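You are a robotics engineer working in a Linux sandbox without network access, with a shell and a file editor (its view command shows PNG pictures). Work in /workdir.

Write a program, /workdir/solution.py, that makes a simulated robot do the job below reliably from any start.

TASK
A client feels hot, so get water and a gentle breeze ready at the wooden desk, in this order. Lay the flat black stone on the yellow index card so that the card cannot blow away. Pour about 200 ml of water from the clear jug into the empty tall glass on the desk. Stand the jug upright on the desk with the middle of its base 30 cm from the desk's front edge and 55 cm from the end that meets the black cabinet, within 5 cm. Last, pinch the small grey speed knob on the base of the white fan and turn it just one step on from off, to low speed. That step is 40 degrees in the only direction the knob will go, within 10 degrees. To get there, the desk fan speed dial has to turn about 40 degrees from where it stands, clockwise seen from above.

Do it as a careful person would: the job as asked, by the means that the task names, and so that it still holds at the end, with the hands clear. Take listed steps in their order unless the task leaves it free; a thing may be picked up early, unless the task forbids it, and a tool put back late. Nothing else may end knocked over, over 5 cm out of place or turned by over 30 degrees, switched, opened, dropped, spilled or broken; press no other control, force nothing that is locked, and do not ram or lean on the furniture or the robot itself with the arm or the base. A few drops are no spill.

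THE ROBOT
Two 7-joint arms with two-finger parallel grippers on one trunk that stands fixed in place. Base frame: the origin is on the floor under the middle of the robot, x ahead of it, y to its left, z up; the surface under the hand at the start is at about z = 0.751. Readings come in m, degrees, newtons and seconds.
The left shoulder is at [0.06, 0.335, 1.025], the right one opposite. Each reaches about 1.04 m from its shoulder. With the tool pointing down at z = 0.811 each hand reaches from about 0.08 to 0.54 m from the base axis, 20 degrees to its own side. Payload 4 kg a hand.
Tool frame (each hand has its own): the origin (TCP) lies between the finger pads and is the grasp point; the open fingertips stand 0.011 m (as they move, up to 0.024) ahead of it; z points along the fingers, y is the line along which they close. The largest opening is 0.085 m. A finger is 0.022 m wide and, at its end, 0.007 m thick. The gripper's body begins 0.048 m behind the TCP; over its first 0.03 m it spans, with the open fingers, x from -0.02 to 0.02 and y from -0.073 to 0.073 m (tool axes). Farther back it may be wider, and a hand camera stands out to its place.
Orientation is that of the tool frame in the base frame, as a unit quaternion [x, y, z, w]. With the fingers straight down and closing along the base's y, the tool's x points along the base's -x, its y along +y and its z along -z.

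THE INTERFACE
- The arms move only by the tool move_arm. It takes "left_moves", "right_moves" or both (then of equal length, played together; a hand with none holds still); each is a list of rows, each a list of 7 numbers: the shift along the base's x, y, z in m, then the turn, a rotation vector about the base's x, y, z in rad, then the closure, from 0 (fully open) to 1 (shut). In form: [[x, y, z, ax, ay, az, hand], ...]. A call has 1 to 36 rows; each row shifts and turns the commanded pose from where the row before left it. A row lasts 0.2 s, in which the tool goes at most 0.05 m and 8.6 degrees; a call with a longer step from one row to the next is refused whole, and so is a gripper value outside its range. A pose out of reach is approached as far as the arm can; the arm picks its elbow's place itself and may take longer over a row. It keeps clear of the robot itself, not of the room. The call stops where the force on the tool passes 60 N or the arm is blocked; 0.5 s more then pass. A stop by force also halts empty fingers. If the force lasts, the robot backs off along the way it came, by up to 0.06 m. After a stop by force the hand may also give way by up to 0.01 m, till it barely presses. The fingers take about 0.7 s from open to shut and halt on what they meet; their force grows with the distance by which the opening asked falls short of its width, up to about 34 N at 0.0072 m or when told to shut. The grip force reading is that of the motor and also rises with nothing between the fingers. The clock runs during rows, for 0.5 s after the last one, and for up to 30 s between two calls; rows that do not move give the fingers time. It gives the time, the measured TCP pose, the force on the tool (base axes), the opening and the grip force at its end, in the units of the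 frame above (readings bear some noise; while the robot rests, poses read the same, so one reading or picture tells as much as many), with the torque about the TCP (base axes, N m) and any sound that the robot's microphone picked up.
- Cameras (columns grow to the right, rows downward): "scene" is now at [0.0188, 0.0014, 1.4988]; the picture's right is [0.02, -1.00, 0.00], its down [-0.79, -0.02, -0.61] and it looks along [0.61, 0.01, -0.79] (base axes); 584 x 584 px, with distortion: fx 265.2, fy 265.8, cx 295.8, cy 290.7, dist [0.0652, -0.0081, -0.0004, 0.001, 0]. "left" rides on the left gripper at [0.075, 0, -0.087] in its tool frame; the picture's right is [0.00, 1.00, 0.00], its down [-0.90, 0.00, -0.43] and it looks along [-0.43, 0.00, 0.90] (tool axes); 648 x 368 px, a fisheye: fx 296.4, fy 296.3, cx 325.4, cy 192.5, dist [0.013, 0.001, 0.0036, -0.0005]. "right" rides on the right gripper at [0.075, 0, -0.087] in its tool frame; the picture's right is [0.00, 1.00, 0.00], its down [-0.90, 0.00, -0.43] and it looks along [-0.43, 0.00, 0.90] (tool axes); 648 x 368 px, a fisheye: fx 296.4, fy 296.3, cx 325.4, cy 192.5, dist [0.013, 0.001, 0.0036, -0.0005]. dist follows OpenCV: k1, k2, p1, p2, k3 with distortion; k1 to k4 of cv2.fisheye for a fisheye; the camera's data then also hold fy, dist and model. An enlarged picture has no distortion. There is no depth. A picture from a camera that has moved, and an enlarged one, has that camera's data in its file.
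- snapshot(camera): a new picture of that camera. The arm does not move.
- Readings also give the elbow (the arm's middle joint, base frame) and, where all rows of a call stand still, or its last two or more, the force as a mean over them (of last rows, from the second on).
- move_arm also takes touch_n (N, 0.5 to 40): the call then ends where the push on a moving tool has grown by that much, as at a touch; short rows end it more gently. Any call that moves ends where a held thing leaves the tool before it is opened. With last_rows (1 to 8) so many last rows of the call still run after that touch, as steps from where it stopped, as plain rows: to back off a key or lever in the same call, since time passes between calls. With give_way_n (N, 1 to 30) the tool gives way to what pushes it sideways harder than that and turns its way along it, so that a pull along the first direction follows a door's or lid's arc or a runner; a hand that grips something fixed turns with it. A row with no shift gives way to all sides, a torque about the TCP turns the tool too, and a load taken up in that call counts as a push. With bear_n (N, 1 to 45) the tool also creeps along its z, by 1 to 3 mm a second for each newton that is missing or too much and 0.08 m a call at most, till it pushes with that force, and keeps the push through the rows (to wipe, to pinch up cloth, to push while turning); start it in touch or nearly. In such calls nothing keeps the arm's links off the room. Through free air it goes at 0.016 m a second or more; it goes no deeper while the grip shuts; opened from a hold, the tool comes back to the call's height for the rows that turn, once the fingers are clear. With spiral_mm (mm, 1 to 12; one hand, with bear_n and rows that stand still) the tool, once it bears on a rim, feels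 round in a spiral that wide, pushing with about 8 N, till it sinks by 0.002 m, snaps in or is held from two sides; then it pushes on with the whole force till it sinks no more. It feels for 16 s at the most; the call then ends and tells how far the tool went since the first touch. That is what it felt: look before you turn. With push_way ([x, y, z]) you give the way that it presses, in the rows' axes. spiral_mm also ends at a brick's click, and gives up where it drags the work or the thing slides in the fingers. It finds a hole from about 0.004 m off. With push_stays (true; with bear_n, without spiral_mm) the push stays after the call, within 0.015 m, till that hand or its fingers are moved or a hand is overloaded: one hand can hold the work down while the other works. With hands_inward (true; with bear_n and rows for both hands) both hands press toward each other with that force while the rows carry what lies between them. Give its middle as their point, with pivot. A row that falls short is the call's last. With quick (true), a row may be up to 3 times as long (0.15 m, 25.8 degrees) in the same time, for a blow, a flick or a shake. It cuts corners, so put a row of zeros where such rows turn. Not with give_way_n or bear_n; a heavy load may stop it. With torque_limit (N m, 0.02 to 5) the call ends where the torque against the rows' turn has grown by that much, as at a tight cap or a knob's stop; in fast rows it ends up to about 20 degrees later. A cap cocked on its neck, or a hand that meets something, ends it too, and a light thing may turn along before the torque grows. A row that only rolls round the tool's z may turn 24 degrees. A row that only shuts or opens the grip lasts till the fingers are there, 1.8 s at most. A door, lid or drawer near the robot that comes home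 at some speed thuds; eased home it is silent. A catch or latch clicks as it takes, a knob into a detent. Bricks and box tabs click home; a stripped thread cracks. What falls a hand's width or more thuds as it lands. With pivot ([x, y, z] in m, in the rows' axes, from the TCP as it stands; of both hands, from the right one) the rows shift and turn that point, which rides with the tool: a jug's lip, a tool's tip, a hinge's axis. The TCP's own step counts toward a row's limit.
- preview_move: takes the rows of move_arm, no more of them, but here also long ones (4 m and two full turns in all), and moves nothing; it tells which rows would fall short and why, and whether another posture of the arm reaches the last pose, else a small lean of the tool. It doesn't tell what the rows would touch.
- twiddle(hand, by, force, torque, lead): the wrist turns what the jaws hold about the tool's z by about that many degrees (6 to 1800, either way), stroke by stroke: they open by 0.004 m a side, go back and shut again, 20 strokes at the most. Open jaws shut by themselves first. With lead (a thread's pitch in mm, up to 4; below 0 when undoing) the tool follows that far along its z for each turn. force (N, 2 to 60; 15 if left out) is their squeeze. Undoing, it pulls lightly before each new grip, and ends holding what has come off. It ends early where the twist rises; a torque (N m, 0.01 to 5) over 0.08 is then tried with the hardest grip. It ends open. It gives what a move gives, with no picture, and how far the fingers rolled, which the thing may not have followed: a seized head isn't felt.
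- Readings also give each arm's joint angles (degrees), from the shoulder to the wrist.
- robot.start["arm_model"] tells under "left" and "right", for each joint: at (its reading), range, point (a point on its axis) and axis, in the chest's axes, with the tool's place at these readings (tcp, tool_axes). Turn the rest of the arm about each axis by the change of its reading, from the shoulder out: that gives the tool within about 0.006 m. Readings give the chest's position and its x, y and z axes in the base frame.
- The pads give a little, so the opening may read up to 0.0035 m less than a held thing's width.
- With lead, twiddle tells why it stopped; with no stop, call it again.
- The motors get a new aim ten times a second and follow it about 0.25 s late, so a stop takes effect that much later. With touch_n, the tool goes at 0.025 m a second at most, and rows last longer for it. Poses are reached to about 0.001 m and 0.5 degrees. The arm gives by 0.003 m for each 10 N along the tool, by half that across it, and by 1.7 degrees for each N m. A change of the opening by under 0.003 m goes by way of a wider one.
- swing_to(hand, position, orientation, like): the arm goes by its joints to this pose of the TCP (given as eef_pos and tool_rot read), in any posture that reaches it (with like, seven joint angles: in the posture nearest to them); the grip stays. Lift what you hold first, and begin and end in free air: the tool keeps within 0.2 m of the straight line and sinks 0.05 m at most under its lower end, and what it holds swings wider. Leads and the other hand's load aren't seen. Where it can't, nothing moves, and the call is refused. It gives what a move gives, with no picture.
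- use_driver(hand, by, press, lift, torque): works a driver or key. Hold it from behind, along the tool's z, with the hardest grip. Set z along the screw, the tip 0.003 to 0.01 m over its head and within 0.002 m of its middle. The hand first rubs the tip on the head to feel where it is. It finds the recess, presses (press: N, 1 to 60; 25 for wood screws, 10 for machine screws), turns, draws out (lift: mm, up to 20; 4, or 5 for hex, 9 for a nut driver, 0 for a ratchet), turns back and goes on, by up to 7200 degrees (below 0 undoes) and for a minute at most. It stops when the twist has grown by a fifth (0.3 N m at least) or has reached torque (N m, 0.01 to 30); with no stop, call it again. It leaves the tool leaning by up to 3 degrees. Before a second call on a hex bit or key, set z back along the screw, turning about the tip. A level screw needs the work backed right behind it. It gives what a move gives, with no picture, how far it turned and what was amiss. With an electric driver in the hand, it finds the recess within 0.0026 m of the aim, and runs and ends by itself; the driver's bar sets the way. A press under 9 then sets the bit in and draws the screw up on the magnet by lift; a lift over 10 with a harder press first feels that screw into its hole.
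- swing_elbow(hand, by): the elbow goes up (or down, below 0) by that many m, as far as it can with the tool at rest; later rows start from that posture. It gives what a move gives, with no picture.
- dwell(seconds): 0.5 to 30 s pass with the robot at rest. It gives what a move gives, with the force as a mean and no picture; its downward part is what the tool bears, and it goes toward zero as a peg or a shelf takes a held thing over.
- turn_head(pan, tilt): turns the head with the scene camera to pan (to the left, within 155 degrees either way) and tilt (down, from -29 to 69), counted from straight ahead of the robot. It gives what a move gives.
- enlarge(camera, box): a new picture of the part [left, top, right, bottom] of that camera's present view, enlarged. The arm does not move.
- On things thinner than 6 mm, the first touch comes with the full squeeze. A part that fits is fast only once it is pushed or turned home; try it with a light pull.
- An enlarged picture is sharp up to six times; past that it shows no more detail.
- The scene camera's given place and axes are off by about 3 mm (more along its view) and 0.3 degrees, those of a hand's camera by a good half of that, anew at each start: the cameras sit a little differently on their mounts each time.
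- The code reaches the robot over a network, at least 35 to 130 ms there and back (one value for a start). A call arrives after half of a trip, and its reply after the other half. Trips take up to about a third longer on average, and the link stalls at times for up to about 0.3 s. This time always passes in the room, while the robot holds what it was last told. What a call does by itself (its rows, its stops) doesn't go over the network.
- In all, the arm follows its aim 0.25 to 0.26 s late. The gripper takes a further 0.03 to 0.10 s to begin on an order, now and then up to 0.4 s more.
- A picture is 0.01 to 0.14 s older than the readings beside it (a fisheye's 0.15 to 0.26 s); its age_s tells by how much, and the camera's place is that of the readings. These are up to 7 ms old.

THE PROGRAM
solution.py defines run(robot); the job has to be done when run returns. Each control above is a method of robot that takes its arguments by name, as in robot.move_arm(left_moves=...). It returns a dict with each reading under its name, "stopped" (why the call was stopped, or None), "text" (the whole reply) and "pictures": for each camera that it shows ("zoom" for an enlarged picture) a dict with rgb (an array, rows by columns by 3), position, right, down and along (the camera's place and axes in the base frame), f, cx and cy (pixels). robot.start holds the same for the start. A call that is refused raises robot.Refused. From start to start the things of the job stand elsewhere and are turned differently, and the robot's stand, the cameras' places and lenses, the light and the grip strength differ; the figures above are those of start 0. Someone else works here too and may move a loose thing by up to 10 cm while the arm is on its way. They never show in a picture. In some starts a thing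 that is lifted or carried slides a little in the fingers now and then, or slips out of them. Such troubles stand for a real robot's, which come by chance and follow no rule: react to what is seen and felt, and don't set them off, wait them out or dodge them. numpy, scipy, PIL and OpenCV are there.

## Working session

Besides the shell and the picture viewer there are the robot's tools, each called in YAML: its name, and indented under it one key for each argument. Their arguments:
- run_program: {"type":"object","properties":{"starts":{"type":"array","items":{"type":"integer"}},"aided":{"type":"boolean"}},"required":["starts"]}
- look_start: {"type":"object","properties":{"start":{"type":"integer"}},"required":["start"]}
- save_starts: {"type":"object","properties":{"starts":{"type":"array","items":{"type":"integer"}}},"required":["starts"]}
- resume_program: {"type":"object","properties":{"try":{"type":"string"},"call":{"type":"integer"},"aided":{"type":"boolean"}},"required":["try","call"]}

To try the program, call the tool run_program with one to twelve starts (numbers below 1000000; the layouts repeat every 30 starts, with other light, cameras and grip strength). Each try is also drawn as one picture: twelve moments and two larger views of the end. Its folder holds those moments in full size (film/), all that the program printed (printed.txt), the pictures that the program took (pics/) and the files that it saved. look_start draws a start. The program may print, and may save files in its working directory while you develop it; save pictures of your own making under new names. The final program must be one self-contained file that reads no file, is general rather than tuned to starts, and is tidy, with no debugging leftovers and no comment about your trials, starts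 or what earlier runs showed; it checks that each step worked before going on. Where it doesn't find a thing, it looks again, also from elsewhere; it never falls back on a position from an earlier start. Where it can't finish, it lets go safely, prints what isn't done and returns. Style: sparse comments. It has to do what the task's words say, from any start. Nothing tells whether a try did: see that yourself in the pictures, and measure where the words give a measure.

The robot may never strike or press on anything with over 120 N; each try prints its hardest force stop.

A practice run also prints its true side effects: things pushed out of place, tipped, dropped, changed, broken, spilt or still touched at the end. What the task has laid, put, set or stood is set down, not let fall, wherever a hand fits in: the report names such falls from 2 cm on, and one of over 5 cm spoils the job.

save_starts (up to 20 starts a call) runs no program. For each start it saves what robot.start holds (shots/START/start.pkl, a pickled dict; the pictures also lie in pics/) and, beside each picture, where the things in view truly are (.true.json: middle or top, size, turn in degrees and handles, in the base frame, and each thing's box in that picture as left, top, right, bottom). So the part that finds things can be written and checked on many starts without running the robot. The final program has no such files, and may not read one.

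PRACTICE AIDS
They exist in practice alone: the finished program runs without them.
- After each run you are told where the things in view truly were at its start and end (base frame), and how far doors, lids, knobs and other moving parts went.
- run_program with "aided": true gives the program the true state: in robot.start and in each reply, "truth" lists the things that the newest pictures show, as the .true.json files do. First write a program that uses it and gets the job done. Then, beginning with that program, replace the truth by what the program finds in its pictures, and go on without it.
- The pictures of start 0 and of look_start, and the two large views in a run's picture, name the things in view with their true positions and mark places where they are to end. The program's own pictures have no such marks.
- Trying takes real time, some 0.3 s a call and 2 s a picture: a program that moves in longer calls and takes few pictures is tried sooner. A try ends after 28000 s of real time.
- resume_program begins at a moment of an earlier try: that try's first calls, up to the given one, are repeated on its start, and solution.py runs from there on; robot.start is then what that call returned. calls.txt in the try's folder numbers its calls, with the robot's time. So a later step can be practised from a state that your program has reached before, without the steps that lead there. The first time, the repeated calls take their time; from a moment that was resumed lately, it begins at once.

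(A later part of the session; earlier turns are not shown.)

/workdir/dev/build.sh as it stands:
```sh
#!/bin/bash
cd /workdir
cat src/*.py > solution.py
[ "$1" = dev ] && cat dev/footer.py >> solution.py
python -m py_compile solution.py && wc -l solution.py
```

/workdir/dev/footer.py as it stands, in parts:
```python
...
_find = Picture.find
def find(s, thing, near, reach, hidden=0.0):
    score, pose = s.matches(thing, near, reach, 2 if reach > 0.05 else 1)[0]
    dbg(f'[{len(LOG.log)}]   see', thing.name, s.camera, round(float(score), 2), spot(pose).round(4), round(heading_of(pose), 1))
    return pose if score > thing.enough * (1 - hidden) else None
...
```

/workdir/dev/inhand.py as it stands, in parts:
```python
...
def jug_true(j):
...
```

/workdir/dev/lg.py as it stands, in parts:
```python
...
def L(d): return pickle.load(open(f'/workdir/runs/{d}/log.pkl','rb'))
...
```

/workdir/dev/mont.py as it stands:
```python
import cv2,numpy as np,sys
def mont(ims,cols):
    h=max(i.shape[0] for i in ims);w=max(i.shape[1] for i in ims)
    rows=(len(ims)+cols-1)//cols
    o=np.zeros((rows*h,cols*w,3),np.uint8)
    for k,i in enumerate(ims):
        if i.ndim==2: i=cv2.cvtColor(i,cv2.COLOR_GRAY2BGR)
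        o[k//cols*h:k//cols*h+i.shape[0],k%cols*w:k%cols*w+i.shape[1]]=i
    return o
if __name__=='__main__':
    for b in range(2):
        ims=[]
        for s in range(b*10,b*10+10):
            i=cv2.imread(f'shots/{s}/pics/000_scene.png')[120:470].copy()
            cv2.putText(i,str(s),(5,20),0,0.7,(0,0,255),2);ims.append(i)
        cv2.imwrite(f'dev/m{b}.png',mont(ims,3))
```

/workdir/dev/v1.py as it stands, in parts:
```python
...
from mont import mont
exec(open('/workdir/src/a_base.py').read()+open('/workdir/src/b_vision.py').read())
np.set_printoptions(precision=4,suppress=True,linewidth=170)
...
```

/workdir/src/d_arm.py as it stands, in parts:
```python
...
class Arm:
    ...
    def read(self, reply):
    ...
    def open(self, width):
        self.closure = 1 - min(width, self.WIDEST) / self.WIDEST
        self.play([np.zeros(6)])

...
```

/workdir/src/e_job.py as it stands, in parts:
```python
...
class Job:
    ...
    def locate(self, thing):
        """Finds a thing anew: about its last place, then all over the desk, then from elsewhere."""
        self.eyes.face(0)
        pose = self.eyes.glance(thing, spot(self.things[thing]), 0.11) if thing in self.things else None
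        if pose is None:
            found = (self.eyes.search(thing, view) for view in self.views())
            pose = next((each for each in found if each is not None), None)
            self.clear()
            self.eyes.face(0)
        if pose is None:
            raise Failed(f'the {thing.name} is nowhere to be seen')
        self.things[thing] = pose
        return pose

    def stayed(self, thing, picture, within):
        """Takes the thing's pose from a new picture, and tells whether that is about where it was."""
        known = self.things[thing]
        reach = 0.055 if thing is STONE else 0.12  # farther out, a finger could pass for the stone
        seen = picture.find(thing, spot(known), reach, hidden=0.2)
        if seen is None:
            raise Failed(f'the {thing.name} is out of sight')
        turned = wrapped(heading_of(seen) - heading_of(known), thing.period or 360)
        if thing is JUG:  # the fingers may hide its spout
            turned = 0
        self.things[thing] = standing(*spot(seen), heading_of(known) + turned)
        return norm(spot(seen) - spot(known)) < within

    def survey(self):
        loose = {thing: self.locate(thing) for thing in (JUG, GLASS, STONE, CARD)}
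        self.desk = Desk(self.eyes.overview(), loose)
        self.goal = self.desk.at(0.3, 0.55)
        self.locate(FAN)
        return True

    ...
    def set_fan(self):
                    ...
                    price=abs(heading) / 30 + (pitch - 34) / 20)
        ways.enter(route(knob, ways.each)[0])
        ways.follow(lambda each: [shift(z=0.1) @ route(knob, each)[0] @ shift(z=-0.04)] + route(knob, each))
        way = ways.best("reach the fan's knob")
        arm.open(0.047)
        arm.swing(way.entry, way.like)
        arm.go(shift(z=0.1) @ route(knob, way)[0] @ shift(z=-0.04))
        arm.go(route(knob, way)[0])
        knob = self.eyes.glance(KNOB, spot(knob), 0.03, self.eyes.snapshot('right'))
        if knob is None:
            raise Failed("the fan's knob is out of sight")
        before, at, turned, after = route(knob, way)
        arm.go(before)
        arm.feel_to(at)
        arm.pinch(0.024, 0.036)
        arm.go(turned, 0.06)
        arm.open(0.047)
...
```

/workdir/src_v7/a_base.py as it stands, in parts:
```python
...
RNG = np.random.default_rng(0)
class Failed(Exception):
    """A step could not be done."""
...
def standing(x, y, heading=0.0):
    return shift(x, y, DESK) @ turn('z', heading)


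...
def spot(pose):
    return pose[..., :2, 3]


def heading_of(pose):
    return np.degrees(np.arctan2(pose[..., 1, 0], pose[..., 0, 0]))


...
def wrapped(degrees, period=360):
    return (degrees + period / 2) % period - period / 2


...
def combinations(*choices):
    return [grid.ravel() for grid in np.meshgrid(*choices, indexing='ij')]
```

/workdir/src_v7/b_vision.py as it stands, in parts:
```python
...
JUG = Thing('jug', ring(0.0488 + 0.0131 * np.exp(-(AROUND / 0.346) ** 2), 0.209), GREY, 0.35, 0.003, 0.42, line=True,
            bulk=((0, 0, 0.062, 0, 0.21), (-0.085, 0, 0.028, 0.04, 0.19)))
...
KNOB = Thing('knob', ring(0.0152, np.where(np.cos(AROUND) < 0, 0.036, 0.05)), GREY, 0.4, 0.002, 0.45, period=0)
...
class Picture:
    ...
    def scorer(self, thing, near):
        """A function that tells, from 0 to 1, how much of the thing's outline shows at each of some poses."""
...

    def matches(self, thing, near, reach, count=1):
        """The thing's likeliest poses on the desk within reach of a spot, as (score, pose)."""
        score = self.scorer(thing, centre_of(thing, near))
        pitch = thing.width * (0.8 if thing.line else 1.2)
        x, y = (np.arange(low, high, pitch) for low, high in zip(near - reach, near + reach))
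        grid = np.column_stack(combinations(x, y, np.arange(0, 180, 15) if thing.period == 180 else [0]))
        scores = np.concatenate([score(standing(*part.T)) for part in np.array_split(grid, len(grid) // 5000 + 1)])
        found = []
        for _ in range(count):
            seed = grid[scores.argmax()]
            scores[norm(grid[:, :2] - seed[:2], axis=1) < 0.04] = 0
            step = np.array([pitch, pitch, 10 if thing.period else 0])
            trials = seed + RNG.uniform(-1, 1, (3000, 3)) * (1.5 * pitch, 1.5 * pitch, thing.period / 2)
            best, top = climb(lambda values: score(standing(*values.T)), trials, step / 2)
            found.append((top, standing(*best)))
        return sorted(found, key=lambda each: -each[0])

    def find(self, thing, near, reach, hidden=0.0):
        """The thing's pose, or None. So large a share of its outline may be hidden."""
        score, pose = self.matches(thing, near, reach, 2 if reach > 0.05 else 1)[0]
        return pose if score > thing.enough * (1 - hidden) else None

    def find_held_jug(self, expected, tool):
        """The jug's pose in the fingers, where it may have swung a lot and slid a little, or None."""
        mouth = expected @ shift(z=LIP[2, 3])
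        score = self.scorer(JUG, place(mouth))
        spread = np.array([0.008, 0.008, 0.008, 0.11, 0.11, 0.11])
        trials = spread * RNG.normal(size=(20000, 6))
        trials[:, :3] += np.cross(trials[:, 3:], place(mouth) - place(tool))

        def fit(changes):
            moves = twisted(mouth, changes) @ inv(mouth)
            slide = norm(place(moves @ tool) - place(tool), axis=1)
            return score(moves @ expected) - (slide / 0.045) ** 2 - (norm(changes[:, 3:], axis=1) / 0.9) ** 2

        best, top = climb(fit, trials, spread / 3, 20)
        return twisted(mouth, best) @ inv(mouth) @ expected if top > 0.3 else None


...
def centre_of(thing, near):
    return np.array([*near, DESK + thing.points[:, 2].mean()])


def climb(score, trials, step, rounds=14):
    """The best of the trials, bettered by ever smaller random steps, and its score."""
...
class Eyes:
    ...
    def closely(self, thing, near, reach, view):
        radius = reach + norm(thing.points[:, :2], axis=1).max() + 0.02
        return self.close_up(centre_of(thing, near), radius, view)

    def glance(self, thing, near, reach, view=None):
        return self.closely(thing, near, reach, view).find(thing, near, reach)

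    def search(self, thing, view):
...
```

```bash
cd /workdir/dev; cat ../runs/023_start48/debug.txt | cut -c1-220 | grep -v "held scene" | grep -v "see glass scene" | head -70; cat lg.py
```

```text
[33]   see stone scene 0.88 [ 0.3433 -0.0183] 124.4
[34]   see card scene 0.88 [0.6595 0.0794] 59.7
[34] lay the stone on the card 0.27 price 0.08 [ 0.    0.    0.    0.44  0.    0.    0.    0.   -0.  ] rise=0.00 height=0.04 drag [0. 0.] target [0.664 0.086] 100
[38]   see stone left 0.86 [ 0.3433 -0.0152] 124.3
[45] set the stone down 0.2 price 0.05 [ 0.    0.    0.    0.39  0.    0.    0.    0.   -0.  ] rise=0.00 height=0.04 target [0.664 0.086] 100
[48]   see card left 0.54 [0.6574 0.0836] 57.3
[65]   see stone scene 0.97 [0.6641 0.0882] 105.6
[66]   see card scene 0.8 [0.66   0.0795] 59.6
[67]   see jug scene 0.71 [0.8711 0.0569] 26.4
[68] move the jug 2.58 price 2.22 [0.   0.   0.   0.42 0.   0.33 0.   0.01 0.27] rise=0.00 height=0.04 drag [-0.098  0.082] target [0.645 0.282] -40
[72]   see jug left 0.62 [0.8634 0.0577] 27.0
[80]   felt lean [-4.  5.] foot [0.77  0.161 0.791] False
[80] set the jug down 1.13 price 0.89 [0.   0.   0.   0.28 0.   0.16 0.   0.   0.38] rise=0.00 height=0.04 target [0.645 0.282] -40
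[82]   felt lean [-5.  4.] foot [0.646 0.278 0.803] True
[102]   see jug scene 0.63 [0.6476 0.2787] 34.1
[103] move the jug 0.76 price 0.56 [ 0.    0.    0.    0.45  0.    0.    0.    0.   -0.  ] rise=0.00 height=0.04 drag [0. 0.] target [0.465 0.042] -160
[107]   see jug left 0.64 [0.648  0.2817] -41.1
[113]   see jug scene 0.63 [0.6473 0.2786] 34.3
[114] move the jug 0.82 price 0.62 [ 0.    0.    0.    0.44  0.    0.    0.    0.   -0.  ] rise=0.00 height=0.04 drag [0. 0.] target [0.525 0.162] -140
[118]   see jug left 0.82 [0.6405 0.2801] -41.7
[126]   felt lean [-9.  8.] foot [0.651 0.321 0.784] False
[126] set the jug down 0.69 price 0.52 [ 0.    0.2   0.    0.36  0.    0.    0.    0.   -0.  ] rise=0.00 height=0.04 target [0.465 0.162] 160
[129]   felt lean [-11.  11.] foot [0.455 0.154 0.813] False
[129] set the jug down 0.83 price 0.61 [ 0.    0.24  0.    0.41  0.    0.03  0.    0.   -0.  ] rise=0.00 height=0.04 target [0.585 0.222] -180
[131]   felt lean [-11.  13.] foot [0.584 0.215 0.813] True
[149]   see jug scene 0.62 [0.5931 0.2323] 103.6
[150] move the jug 0.71 price 0.52 [ 0.    0.    0.    0.44  0.    0.    0.    0.   -0.  ] rise=0.00 height=0.04 drag [0. 0.] target [0.525 0.162] -140
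[154]   see jug left 0.78 [0.591  0.2372] 103.6
[161]   felt lean [-1.  1.] foot [0.587 0.239 0.795] True
[161] set the jug down 0.53 price 0.42 [ 0.    0.    0.    0.33  0.    0.    0.    0.   -0.  ] rise=0.00 height=0.04 target [0.525 0.162] -180
[163]   felt lean [-0.  0.] foot [0.526 0.165 0.798] True
[184]   see jug scene 0.91 [0.5282 0.1596] -174.7
[185] pour 0.28 price 0.09 [ 0.    0.    0.    0.44  0.    0.    0.    0.   -0.  ] heading=-140.00 rise=0.10 height=0.04 drag [0. 0.]
[189]   see jug left 0.64 [0.5266 0.1644] -156.1
[197] pour 0.15 price 0.07 [0.   0.   0.   0.28 0.   0.   0.   0.   0.  ] heading=-140.00 rise=0.10 height=0.04
[238] set the jug down 0.05 price 0.04 [ 0.    0.    0.    0.08  0.    0.    0.    0.   -0.  ] rise=0.10 height=0.04 target [0.532 0.042] -140
[241] set the jug down 0.13 price 0.04 [ 0.    0.    0.    0.11  0.28  0.    0.    0.   -0.  ] rise=0.10 height=0.04 target [0.532 0.042] -140
[271]   see jug scene 0.93 [0.525  0.0432] -142.2
[273]   see fan scene 0.74 [ 0.8871 -0.2644] 0.0
[274]   see knob scene 0.65 [ 0.8167 -0.2629] 0.0
[274]   see mark scene 0.73 [ 0.8319 -0.2643] -1.0
[274] reach the fan's knob 0.33 price 0.06 [ 0.    0.    0.    0.4   0.    0.    0.    0.34 -0.  ] heading=0.00 rise=0.00
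[280]   see knob right 0.7 [ 0.8139 -0.2629] 0.0
[290]   see fan scene 0.74 [ 0.8869 -0.2646] 0.0
[291]   see knob scene 0.66 [ 0.8166 -0.2627] 0.0
[291]   see mark scene 0.73 [ 0.8293 -0.2712] 140.6
import pickle,sys,numpy as np
np.set_printoptions(precision=3,suppress=True,linewidth=200)
def L(d): return pickle.load(open(f'/workdir/runs/{d}/log.pkl','rb'))
if __name__=='__main__':
    log=L(sys.argv[1]);a,b=(int(sys.argv[2]),int(sys.argv[3])) if len(sys.argv)>2 else (0,999)
    for i,(n,k,o,w,dt,wh) in enumerate(log):
        if not a<=i+1<=b: continue
        h='right' if 'right_moves' in k or k.get('hand')=='right' else 'left'
        T={t['name']:t for t in o.get('truth',[])}
        j=T.get('water jug',{})
        s=f"{i+1} {n} {'<'.join(x for x in wh[:4] if x not in('play','finish','run'))} w{w:.0f} s{dt:.1f}"
        if 'clock' in o: s+=f" p{o[h+'_eef_pos']} F{o.get(h+'_mean force',o[h+'_ft_force'])} o{o[h+'_opening']} {o['stopped'] or ''}"
        ex=[l for l in o['text'].split('\n') if not any(l.startswith(x) for x in ('left','right','clock','chest','head'))] if 'clock' in o else ''
        print(s,ex or '', (j.get('centre'),j.get('yaw'),j.get('tilt')) if j and len(sys.argv)>4 else '')
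```

```bash
cd /workdir/runs/023_start48; ls pics | tr '\n' ' ' | cut -c1-1500; grep -n "enlarge" calls.txt | sed -n 18,40p | cut -c1-160; cd ../../dev; python lg.py 023_start48 100 113 x | cut -c1-260
```

```text
000_left.json 000_left.png 000_right.json 000_right.png 000_scene.json 000_scene.png 008_scene.json 008_scene.png 009_zoom.json 009_zoom.png 010_zoom.json 010_zoom.png 011_zoom.json 011_zoom.png 012_zoom.json 012_zoom.png 013_zoom.json 013_zoom.png 014_zoom.json 014_zoom.png 015_zoom.json 015_zoom.png 016_zoom.json 016_zoom.png 017_zoom.json 017_zoom.png 018_zoom.json 018_zoom.png 019_zoom.json 019_zoom.png 020_zoom.json 020_zoom.png 022_zoom.json 022_zoom.png 023_zoom.json 023_zoom.png 024_zoom.json 024_zoom.png 025_zoom.json 025_zoom.png 026_zoom.json 026_zoom.png 027_zoom.json 027_zoom.png 028_zoom.json 028_zoom.png 029_zoom.json 029_zoom.png 030_zoom.json 030_zoom.png 031_zoom.json 031_zoom.png 032_zoom.json 032_zoom.png 033_zoom.json 033_zoom.png 034_zoom.json 034_zoom.png 035_zoom.json 035_zoom.png 036_zoom.json 036_zoom.png 037_zoom.json 037_zoom.png 043_left.json 043_left.png 056_left.json 056_left.png 078_zoom.json 078_zoom.png 079_zoom.json 079_zoom.png 080_zoom.json 080_zoom.png 081_zoom.json 081_zoom.png 087_left.json 087_left.png 124_zoom.json 124_zoom.png 125_zoom.json 125_zoom.png 130_left.json 130_left.png 137_zoom.json 137_zoom.png 138_zoom.json 138_zoom.png 144_left.json 144_left.png 179_zoom.json 179_zoom.png 180_zoom.json 180_zoom.png 185_left.json 185_left.png 218_zoom.json 218_zoom.png 219_zoom.json 219_zoom.png 223_left.json 223_left.png 234_zoom.json 234_zoom.png 238_zoom.json 238_zoom.png 243_zoom.json 243_zoom.png 246_zoom.json 246_zoom.png 249_zoom.
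24:24 25.0 s enlarge
25:25 25.2 s enlarge
26:26 25.4 s enlarge
27:27 25.6 s enlarge
28:28 25.8 s enlarge
29:29 26.1 s enlarge
30:30 26.2 s enlarge
31:31 26.4 s enlarge
32:32 26.6 s enlarge
33:33 26.8 s enlarge
34:34 27.1 s enlarge
65:65 83.2 s enlarge
66:66 83.4 s enlarge
67:67 83.7 s enlarge
68:68 83.9 s enlarge
102:102 169.3 s enlarge
103:103 169.5 s enlarge
113:113 207.8 s enlarge
114:114 208.1 s enlarge
149:149 293.7 s enlarge
150:150 294.0 s enlarge
184:184 370.6 s enlarge
185:185 370.8 s enlarge
100 move_arm go<park<clear w2 s1.4 p[0.6233, 0.3576, 1.0791] F[0.3, -0.3, -0.1] o0.0363   ([0.626, 0.296, 0.856], 139.0, 0)
101 swing_to swing<park<clear w5 s5.7 p[0.2999, 0.4899, 1.2102] F[-0.1, -1.1, 0.0] o0.0363   ([0.626, 0.296, 0.856], 139.0, 0)
102 enlarge enlarged<close_up<closely<glance w2 s0.0  ([0.626, 0.296, 0.856], 139.0, 0)
103 enlarge enlarged<close_up<closely<glance w1 s0.0  ([0.626, 0.296, 0.856], 139.0, 0)
104 move_arm open<hover<take w12 s14.9 p[0.3001, 0.4899, 1.2101] F[-0.01, -0.12, 0.13] o0.0363   ([0.626, 0.296, 0.856], 139.0, 0)
105 swing_to swing<hover<take<move_jug w7 s5.3 p[0.5288, 0.3188, 1.0796] F[-0.3, -0.9, 1.2] o0.0363   ([0.626, 0.296, 0.856], 139.0, 0)
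106 move_arm go<hover<take w3 s2.4 p[0.6223, 0.3228, 1.0402] F[0.4, 0.5, -0.1] o0.0363   ([0.626, 0.296, 0.856], 139.0, 0)
107 snapshot snapshot<hover<take<move_jug w2 s0.0  ([0.626, 0.296, 0.856], 139.0, 0)
108 move_arm go<hover<take w2 s1.5 p[0.6235, 0.3268, 1.0408] F[-0.2, 0.1, 0.3] o0.0363   ([0.626, 0.296, 0.856], 139.0, 0)
109 move_arm go<feel_to<take w5 s4.3 p[0.6128, 0.3166, 0.9649] F[-0.6, 0.5, 1.3] o0.0363 stopped in row 11 (left hand): the force on the tool changed by as much as was asked; the commanded pose now lies on the row's line, as far along as the tool got ["stopped
110 move_arm go<feel_to<take w3 s2.4 p[0.6234, 0.328, 1.0387] F[0.2, 0.4, -0.4] o0.0363   ([0.626, 0.296, 0.856], 139.0, 0)
111 move_arm go<park<clear w2 s2.4 p[0.5288, 0.3211, 1.0788] F[0.0, 0.0, 0.0] o0.0363   ([0.626, 0.296, 0.856], 139.0, 0)
112 swing_to swing<park<clear w5 s5.4 p[0.2999, 0.4901, 1.21] F[-0.2, -0.3, -0.8] o0.0363   ([0.626, 0.296, 0.856], 139.0, 0)
113 enlarge enlarged<close_up<closely<glance w1 s0.0  ([0.626, 0.296, 0.856], 139.0, 0)
```

```bash
cd /workdir/runs/023_start48/pics; python -c "
from PIL import Image
ims=[Image.open(f) for f in ['124_zoom.png','179_zoom.png','130_left.png']]
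print([i.size for i in ims])
W=sum(i.size[0] for i in ims);H=max(i.size[1] for i in ims)
o=Image.new('RGB',(W,H));x=0
for i in ims:o.paste(i,(x,0));x+=i.size[0]
o.save('/tmp/v.png')"; cd /workdir/dev;  python lg.py 023_start48 149 149 x | cut -c1-260
```

```text
[(584, 584), (584, 584), (648, 368)]
149 enlarge enlarged<close_up<closely<glance w3 s0.0  ([0.596, 0.211, 0.856], -75.0, 0)
```

View /tmp/v.png

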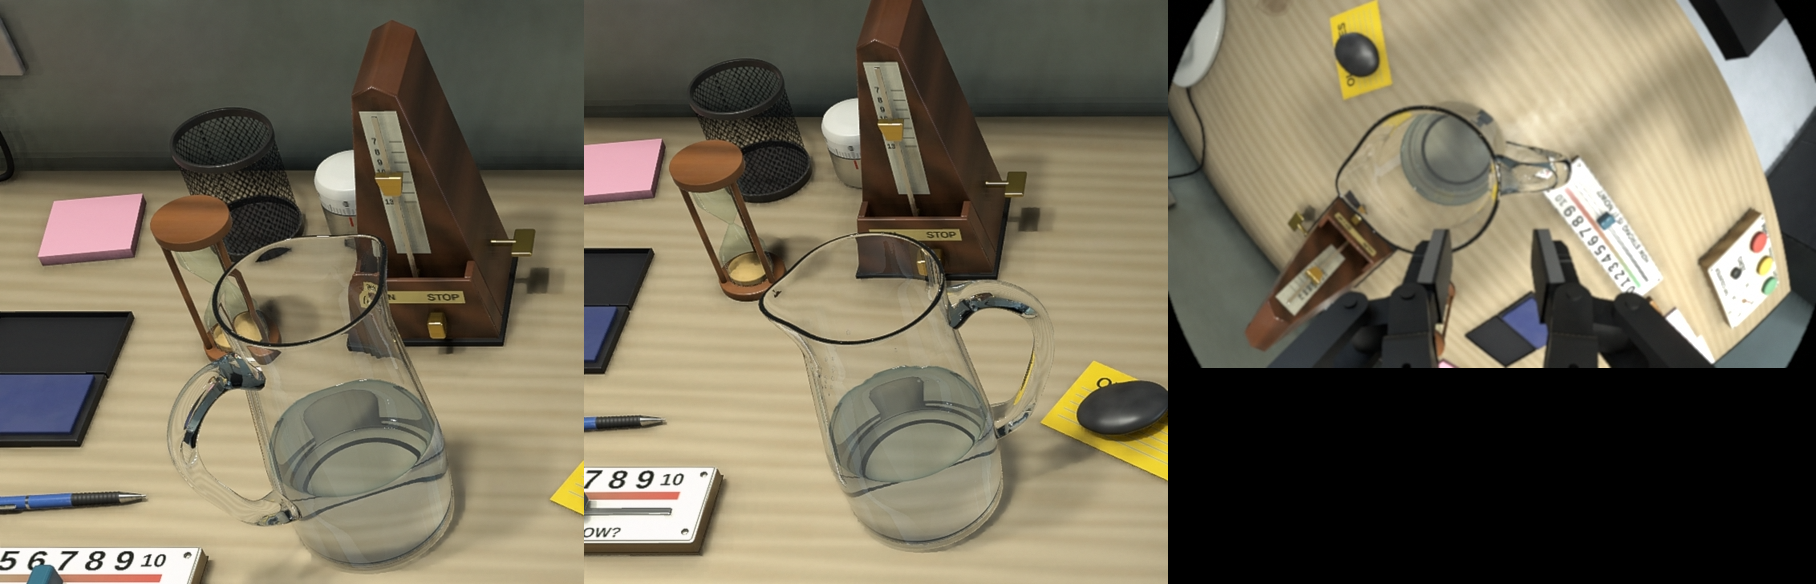

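```bash
cd /workdir/dev; cat v2.py | head -20; cat > hm.py <<'E'
from inhand import *
import os,json,glob
from PIL import Image
def pics(d):
    """pictures taken by enlarge/snapshot, with their call index"""
    log=L(d);files=sorted(f for f in glob.glob(f'/workdir/runs/{d}/pics/*.json') if 'true' not in f and not os.path.basename(f).startswith('000'))
    calls=[i for i,c in enumerate(log) if c[0] in('enlarge','snapshot')]
    assert len(files)==len(calls),(d,len(files),len(calls))
    return log,list(zip(calls,files))
def load(f,cam):
    D=json.load(open(f));D['rgb']=np.array(Image.open(f[:-4]+'png').convert('RGB'));return Picture(D,cam)
if __name__=='__main__':
  R=[]
  for d in sorted(os.listdir('/workdir/runs')):
    if d[:3] not in sys.argv[1:] or not os.path.exists(f'/workdir/runs/{d}/log.pkl'): continue
    log,ps=pics(d);dbg=open(f'/workdir/runs/{d}/debug.txt').read()
    for i,f in ps:
        n,k,o,w,dt,wh=log[i]
        cam=k['camera']
        if f'[{i+1}]   see jug {cam}' not in dbg: continue
        j={t['name']:t for t in o.get('truth',[])}.get('water jug')
        if j is None: continue
        J,c=jug_true(j);h=heading_of(J);P=load(f,cam)
        s,p=P.matches(JUG,spot(J),0.03)[0]
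        if norm(spot(p)-spot(J))>0.025: print(d,i+1,'far');continue
        sc=P.scorer(JUG,centre_of(JUG,spot(J)))
        def best(lo,hi):
            t=np.column_stack([spot(p)+RNG.normal(size=(3000,2))*0.002,RNG.uniform(lo,hi,3000)])
            return climb(lambda v:sc(standing(v[:,0],v[:,1],h+v[:,2]))-((v[:,2]<lo)|(v[:,2]>hi)),t,np.array([.001,.001,3]))
        a,sa=best(-15,15);b,sb=best(15,345)
        R.append((cam=='left',sa,sa-sb,a[2],b[2]))
        if sa-sb<0.03: print(d,i+1,cam,round(sa,2),round(sa-sb,3),a[2].round(),b[2].round())
  R=np.array(R)
  for c in(0,1): print(c,(R[:,0]==c).sum(),np.percentile(R[R[:,0]==c,2],[0,5,10,25,50,90]))
E
timeout 550 python hm.py 021 023
```

```text
import sys,time,glob,pickle,json
sys.path.insert(0,'/workdir/dev')
from rect import load
from mont import mont
for _f in sorted(glob.glob('/workdir/src/*.py')): exec(compile(open(_f).read(),_f,'exec'))
np.set_printoptions(precision=4,suppress=True,linewidth=170)
NAMES={'jug':'water jug','glass':'tall glass','stone':'spa stone','card':'index card','knob':'desk fan speed dial','fan':'desk fan speed dial'}
def pic(f): return Picture(load(f),'x')
def truth_of(run):
    L=pickle.load(open(run+'/log.pkl','rb'))
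    return {t['name']:t for t in [o for n,k,o,w,c in L if n=='snapshot'][0]['truth']}
def true_pose(T,o):
    t=T[NAMES[o.name]]
    P=standing(*t['centre'][:2],t.get('yaw',0))
    if o.name=='jug': P=P@shift(-0.023)@turn('z',180)
    if o.name=='fan': P=P@shift(0.07)
    return P
def draw(pic,o,P,im=None,col=(0,0,255)):
    if im is None: im=np.clip(pic.data['rgb'][...,::-1]*1.3,0,255).astype(np.uint8).copy()
    for u in pic.project(carried(P,o.points)): cv2.circle(im,(int(round(u[0]*8)),int(round(u[1]*8))),10,col,-1,cv2.LINE_AA,3)
021_start135856 205 far
021_start135856 239 far
021_start135856 242 far
021_start135856 276 left 0.1 -0.003 9.0 227.0
021_start135856 279 far
021_start135856 313 left 0.11 0.002 6.0 41.0
021_start135856 316 far
021_start135856 350 left 0.12 -0.005 -14.0 331.0
021_start135856 353 far
021_start135856 387 left 0.1 -0.016 -12.0 330.0
021_start135856 390 scene 0.1 -0.05 14.0 252.0
021_start135856 424 far
021_start135856 427 far
021_start135856 461 left 0.11 -0.005 -11.0 330.0
021_start135856 464 scene 0.09 -0.055 13.0 249.0
021_start135856 498 left 0.1 -0.015 -15.0 329.0
021_start135856 501 scene 0.09 -0.059 14.0 251.0
021_start135856 535 left 0.11 -0.015 -11.0 331.0
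023_start1188 68 scene 0.59 0.029 -8.0 344.0
023_start1188 147 left 0.72 0.025 7.0 15.0
023_start135856 73 left 0.44 0.024 -9.0 51.0
023_start135856 110 left 0.58 0.024 5.0 114.0
023_start48 102 scene 0.58 -0.047 -9.0 75.0
023_start48 113 scene 0.58 -0.047 -9.0 75.0
023_start48 189 left 0.63 -0.009 13.0 19.0
023_start604782 108 left 0.5 0.027 -4.0 307.0
023_start72704 72 left 0.46 0.013 -5.0 284.0
023_start922501 107 left 0.62 0.024 -0.0 21.0
0 50 [-0.0593 -0.0485  0.0217  0.09    0.1373  0.1713]
1 41 [-0.0159 -0.0149 -0.0055  0.0243  0.0458  0.138 ]
```

```bash
cd /workdir; python - <<'E'
p='src/b_vision.py';s=open(p).read()
old=s[s.index("    def matches(self, thing, near, reach, count=1):"):s.index("    def find_held_jug")]
new='''    def matches(self, thing, near, reach, count=1, heading=None):
        """The thing's likeliest poses on the desk within reach of a spot, as (score, pose).

        A heading known from before is given up only for one that fits clearly better.
        """
        outline = self.scorer(thing, centre_of(thing, near))

        def score(values):
            turned = 0 if heading is None else abs(wrapped(values[:, 2] - heading, thing.period or 360))
            return outline(standing(*values.T)) - np.interp(turned, (20, 40), (0, 0.06))

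        pitch = thing.width * (0.8 if thing.line else 1.2)
        x, y = (np.arange(low, high, pitch) for low, high in zip(near - reach, near + reach))
        grid = np.column_stack(combinations(x, y, np.arange(0, 180, 15) if thing.period == 180 else [0]))
        scores = np.concatenate([score(part) for part in np.array_split(grid, len(grid) // 5000 + 1)])
        found = []
        for _ in range(count):
            seed = grid[scores.argmax()]
            scores[norm(grid[:, :2] - seed[:2], axis=1) < 0.04] = -1
            step = np.array([pitch, pitch, 10 if thing.period else 0])
            trials = seed + RNG.uniform(-1, 1, (3000, 3)) * (1.5 * pitch, 1.5 * pitch, thing.period / 2)
            best, top = climb(score, trials, step / 2)
            found.append((top, standing(*best)))
        return sorted(found, key=lambda each: -each[0])

    def find(self, thing, near, reach, hidden=0.0, heading=None):
        """The thing's pose, or None. So large a share of its outline may be hidden."""
        score, pose = self.matches(thing, near, reach, 2 if reach > 0.05 else 1, heading)[0]
        return pose if score > thing.enough * (1 - hidden) else None

'''
s=s.replace(old,new)
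s=s.replace('''    def glance(self, thing, near, reach, view=None):
        return self.closely(thing, near, reach, view).find(thing, near, reach)
''','''    def glance(self, thing, known, reach, view=None):
        return self.closely(thing, spot(known), reach, view).find(thing, spot(known), reach, heading=heading_of(known))
''')
open(p,'w').write(s)
p='src/e_job.py';s=open(p).read()
s=s.replace("self.eyes.glance(thing, spot(self.things[thing]), 0.11)","self.eyes.glance(thing, self.things[thing], 0.11)")
s=s.replace("self.eyes.glance(KNOB, spot(knob), 0.03,","self.eyes.glance(KNOB, knob, 0.03,")
old=s[s.index("        seen = picture.find(thing, spot(known), reach, hidden=0.2)"):s.index("    def survey")]
new='''        seen = picture.find(thing, spot(known), reach, hidden=0.2, heading=heading_of(known))
        if seen is None:
            raise Failed(f'the {thing.name} is out of sight')
        turned = wrapped(heading_of(seen) - heading_of(known), thing.period or 360)
        if thing is JUG and abs(turned) < 20:  # the fingers may hide part of its spout
            turned = 0
        self.things[thing] = standing(*spot(seen), heading_of(known) + turned)
        return norm(spot(seen) - spot(known)) < within and not (thing is JUG and turned)

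'''
s=s.replace(old,new)
open(p,'w').write(s)
p='dev/footer.py';s=open(p).read()
s=s.replace("def find(s, thing, near, reach, hidden=0.0):","def find(s, thing, near, reach, hidden=0.0, heading=None):").replace("2 if reach > 0.05 else 1)[0]","2 if reach > 0.05 else 1, heading)[0]")
open(p,'w').write(s)
E
awk 'length>120' src/*.py; grep -n "glance\|def find\|stayed" dev/mock.py
cd dev; cat > hm2.py <<'E'
from hm import *
for d in sorted(os.listdir('/workdir/runs')):
    if d[:3] not in sys.argv[1:] or not os.path.exists(f'/workdir/runs/{d}/log.pkl'): continue
    log,ps=pics(d);dbg=open(f'/workdir/runs/{d}/debug.txt').read();out=''
    for i,f in ps:
        n,k,o,w,dt,wh=log[i];cam=k['camera']
        if f'[{i+1}]   see jug {cam}' not in dbg: continue
        j={t['name']:t for t in o.get('truth',[])}.get('water jug')
        if j is None: continue
        J,c=jug_true(j);h=heading_of(J);P=load(f,cam)
        e=[wrapped(heading_of(P.matches(JUG,spot(J),0.03,1,h+x)[0][1])-h) for x in (5,25,75,-120)]
        out+=f" {cam[0]}{[int(round(v)) for v in e]}".replace(', ',',')
    print(d,out)
E
timeout 550 python hm2.py 023
```

```text
65:    def find(s,o,near,reach,hidden=0): return s.m.P[KNOB if o is MARK else o].copy()
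67:    def find_held_jug(s,e,t): return s.m.P[JUG] if s.m.P[JUG][2,2]<0.75 else e
73:    def glance(s,o,*a): return s.m.P[o].copy()
74:    search=glance
023_start1188  s[-8,-4,51,-8] l[-1,0,-1,-1] s[5,5,5,5] l[1,1,1,1] s[-1,-1,-1,-1] l[7,7,7,7] s[0,0,0,0]
023_start135856  s[0,5,0,4] l[-9,6,51,-9] s[0,0,-1,0] l[5,5,56,5] s[-1,0,-1,-1]
023_start286665  s[1,1,1,1] l[2,2,2,2] s[1,1,1,1] l[-3,0,77,-2] s[0,1,0,0]
023_start340152  s[2,3,2,2] l[1,1,1,0] s[-3,0,-3,-3] l[-1,-1,89,-1] s[-1,-1,-1,-1]
023_start48  s[0,1,0,0] l[1,1,1,1] s[-9,6,75,75] l[0,0,0,0] s[-9,12,75,75] l[-1,0,-1,-1] s[-1,-1,-1,-1] l[-1,2,-1,-1] s[0,0,0,0] l[19,19,57,19] s[-2,-1,-2,-2]
023_start57317  s[-1,-1,-1,-1] l[3,3,3,3] s[2,2,2,2] l[0,0,0,0] s[-2,-2,-2,-2] l[0,1,58,0] s[0,0,0,0]
023_start604782  s[1,2,1,1] l[-2,-2,-2,-2] s[-1,0,-1,-1] l[-4,-3,-4,-4] s[0,0,0,0]
023_start72704  s[0,0,0,0] l[-5,-1,74,-106] s[-2,-2,-3,-3] l[-1,2,63,-1] s[-2,0,-2,-2]
023_start76  s[1,1,1,1] l[-1,3,-1,-1] s[0,1,0,0] l[-2,-1,93,-2] s[-1,0,-1,-1]
023_start922501  s[1,2,2,2] l[0,0,0,0] s[2,3,2,2] l[0,0,93,0] s[-1,0,-1,-1]
```

```bash
cd /workdir; sed -i 's/if thing is JUG and abs(turned) < 20:/if thing is JUG and abs(turned) < 30:/' src/e_job.py; sed -i 's/def find(s,o,near,reach,hidden=0):/def find(s,o,near,reach,hidden=0,heading=None):/' dev/mock.py; bash dev/build.sh dev; cd dev; timeout 300 python mock.py 0 3 2>&1 | tail; cat sv.py | head -40; ls ../surveys | head -30 | tr '\n' ' '
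```

```text
1278 solution.py
0 stone[0.3  0.34]-54 card[0.65 0.24]118 jug[0.82 0.05]-9 glass[0.29 0.02]56
Poured about 193 ml.
All done.
   lay:0.6 set:0.2 move:1.5 (site -105 spout p60 drag 0.17) set:0.6 pour:0.4 pour:0.2[h-200 p20] set:0.1 reach:0.2 | ml 193 goal 0.005 card 0.186 stone 0.242 [-0. -0.] worst 0.000 sim 436 cpu 16
3 stone[0.4  0.26]55 card[0.46 0.05]-179 jug[0.62 0.14]93 glass[ 0.3  -0.24]-180
Poured about 193 ml.
All done.
   slide:0.2 lay:0.3 set:0.2 move:0.8 (site -80 handle p60 drag 0.00) set:0.6 pour:0.4 pour:0.3[h-150 p20] set:0.2 reach:0.2 | ml 193 goal 0.022 card 0.038 stone 0.118 [16.  0.] worst 0.000 sim 456 cpu 17
from v2 import *
def survey(n):
    S=pickle.load(open(f'/workdir/surveys/{n}.pkl','rb'));d=Desk.__new__(Desk);vars(d).update(S['desk']);S['D']=d
    S['T']={o:S['things'][o.name] for o in (JUG,GLASS,STONE,CARD,FAN)}
    return S
if __name__=='__main__':
    ims=[]
    for n in sys.argv[1:]:
        S=survey(n);d=S['D']
        im=np.zeros(d.gaps.shape[:2]+(3,),np.uint8)+230
        for k,c in enumerate([(200,200,120),(120,200,120),(60,180,230),(40,90,230),(160,0,160)]): im[d.gaps[...,k]==0]=c
        im=cv2.resize(im,None,fx=3,fy=3,interpolation=cv2.INTER_NEAREST)
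        for x,y,r,b,t in cylinders(S['T']): cv2.circle(im,(int((y-d.LOW[1])/d.CELL*3),int((x-d.LOW[0])/d.CELL*3)),int(r/d.CELL*3),(0,0,0),1)
        im=im[::-1,::-1][100:,200:]
        o=cv2.resize(S['overview']['rgb'][...,::-1],(im.shape[0],)*2)
        ims.append(np.hstack([im,o]));print(n,{k.name:spot(v) for k,v in S['T'].items()},d.front,d.back,d.end)
    cv2.imwrite('/workdir/dev/a.png',np.vstack(ims))
340152.pkl 36.pkl 42.pkl 
```

```bash
cd /workdir; ls runs | tail -3; grep -n "abs(turned)" src/e_job.py; awk 'length>120' src/*.py; tail -3 solution.py; ps aux | grep -c "mock.py"
```

```text
023_start72704
023_start76
023_start922501
154:        if thing is JUG and abs(turned) < 30:  # the fingers may hide part of its spout
        pickle.dump(LOG.log, open('log.pkl', 'wb'))
        open('debug.txt', 'w').write('\n'.join(DBG) + '\n')
        print('cpu', time.process_time(), 'clock', LOG.clock)
1
```

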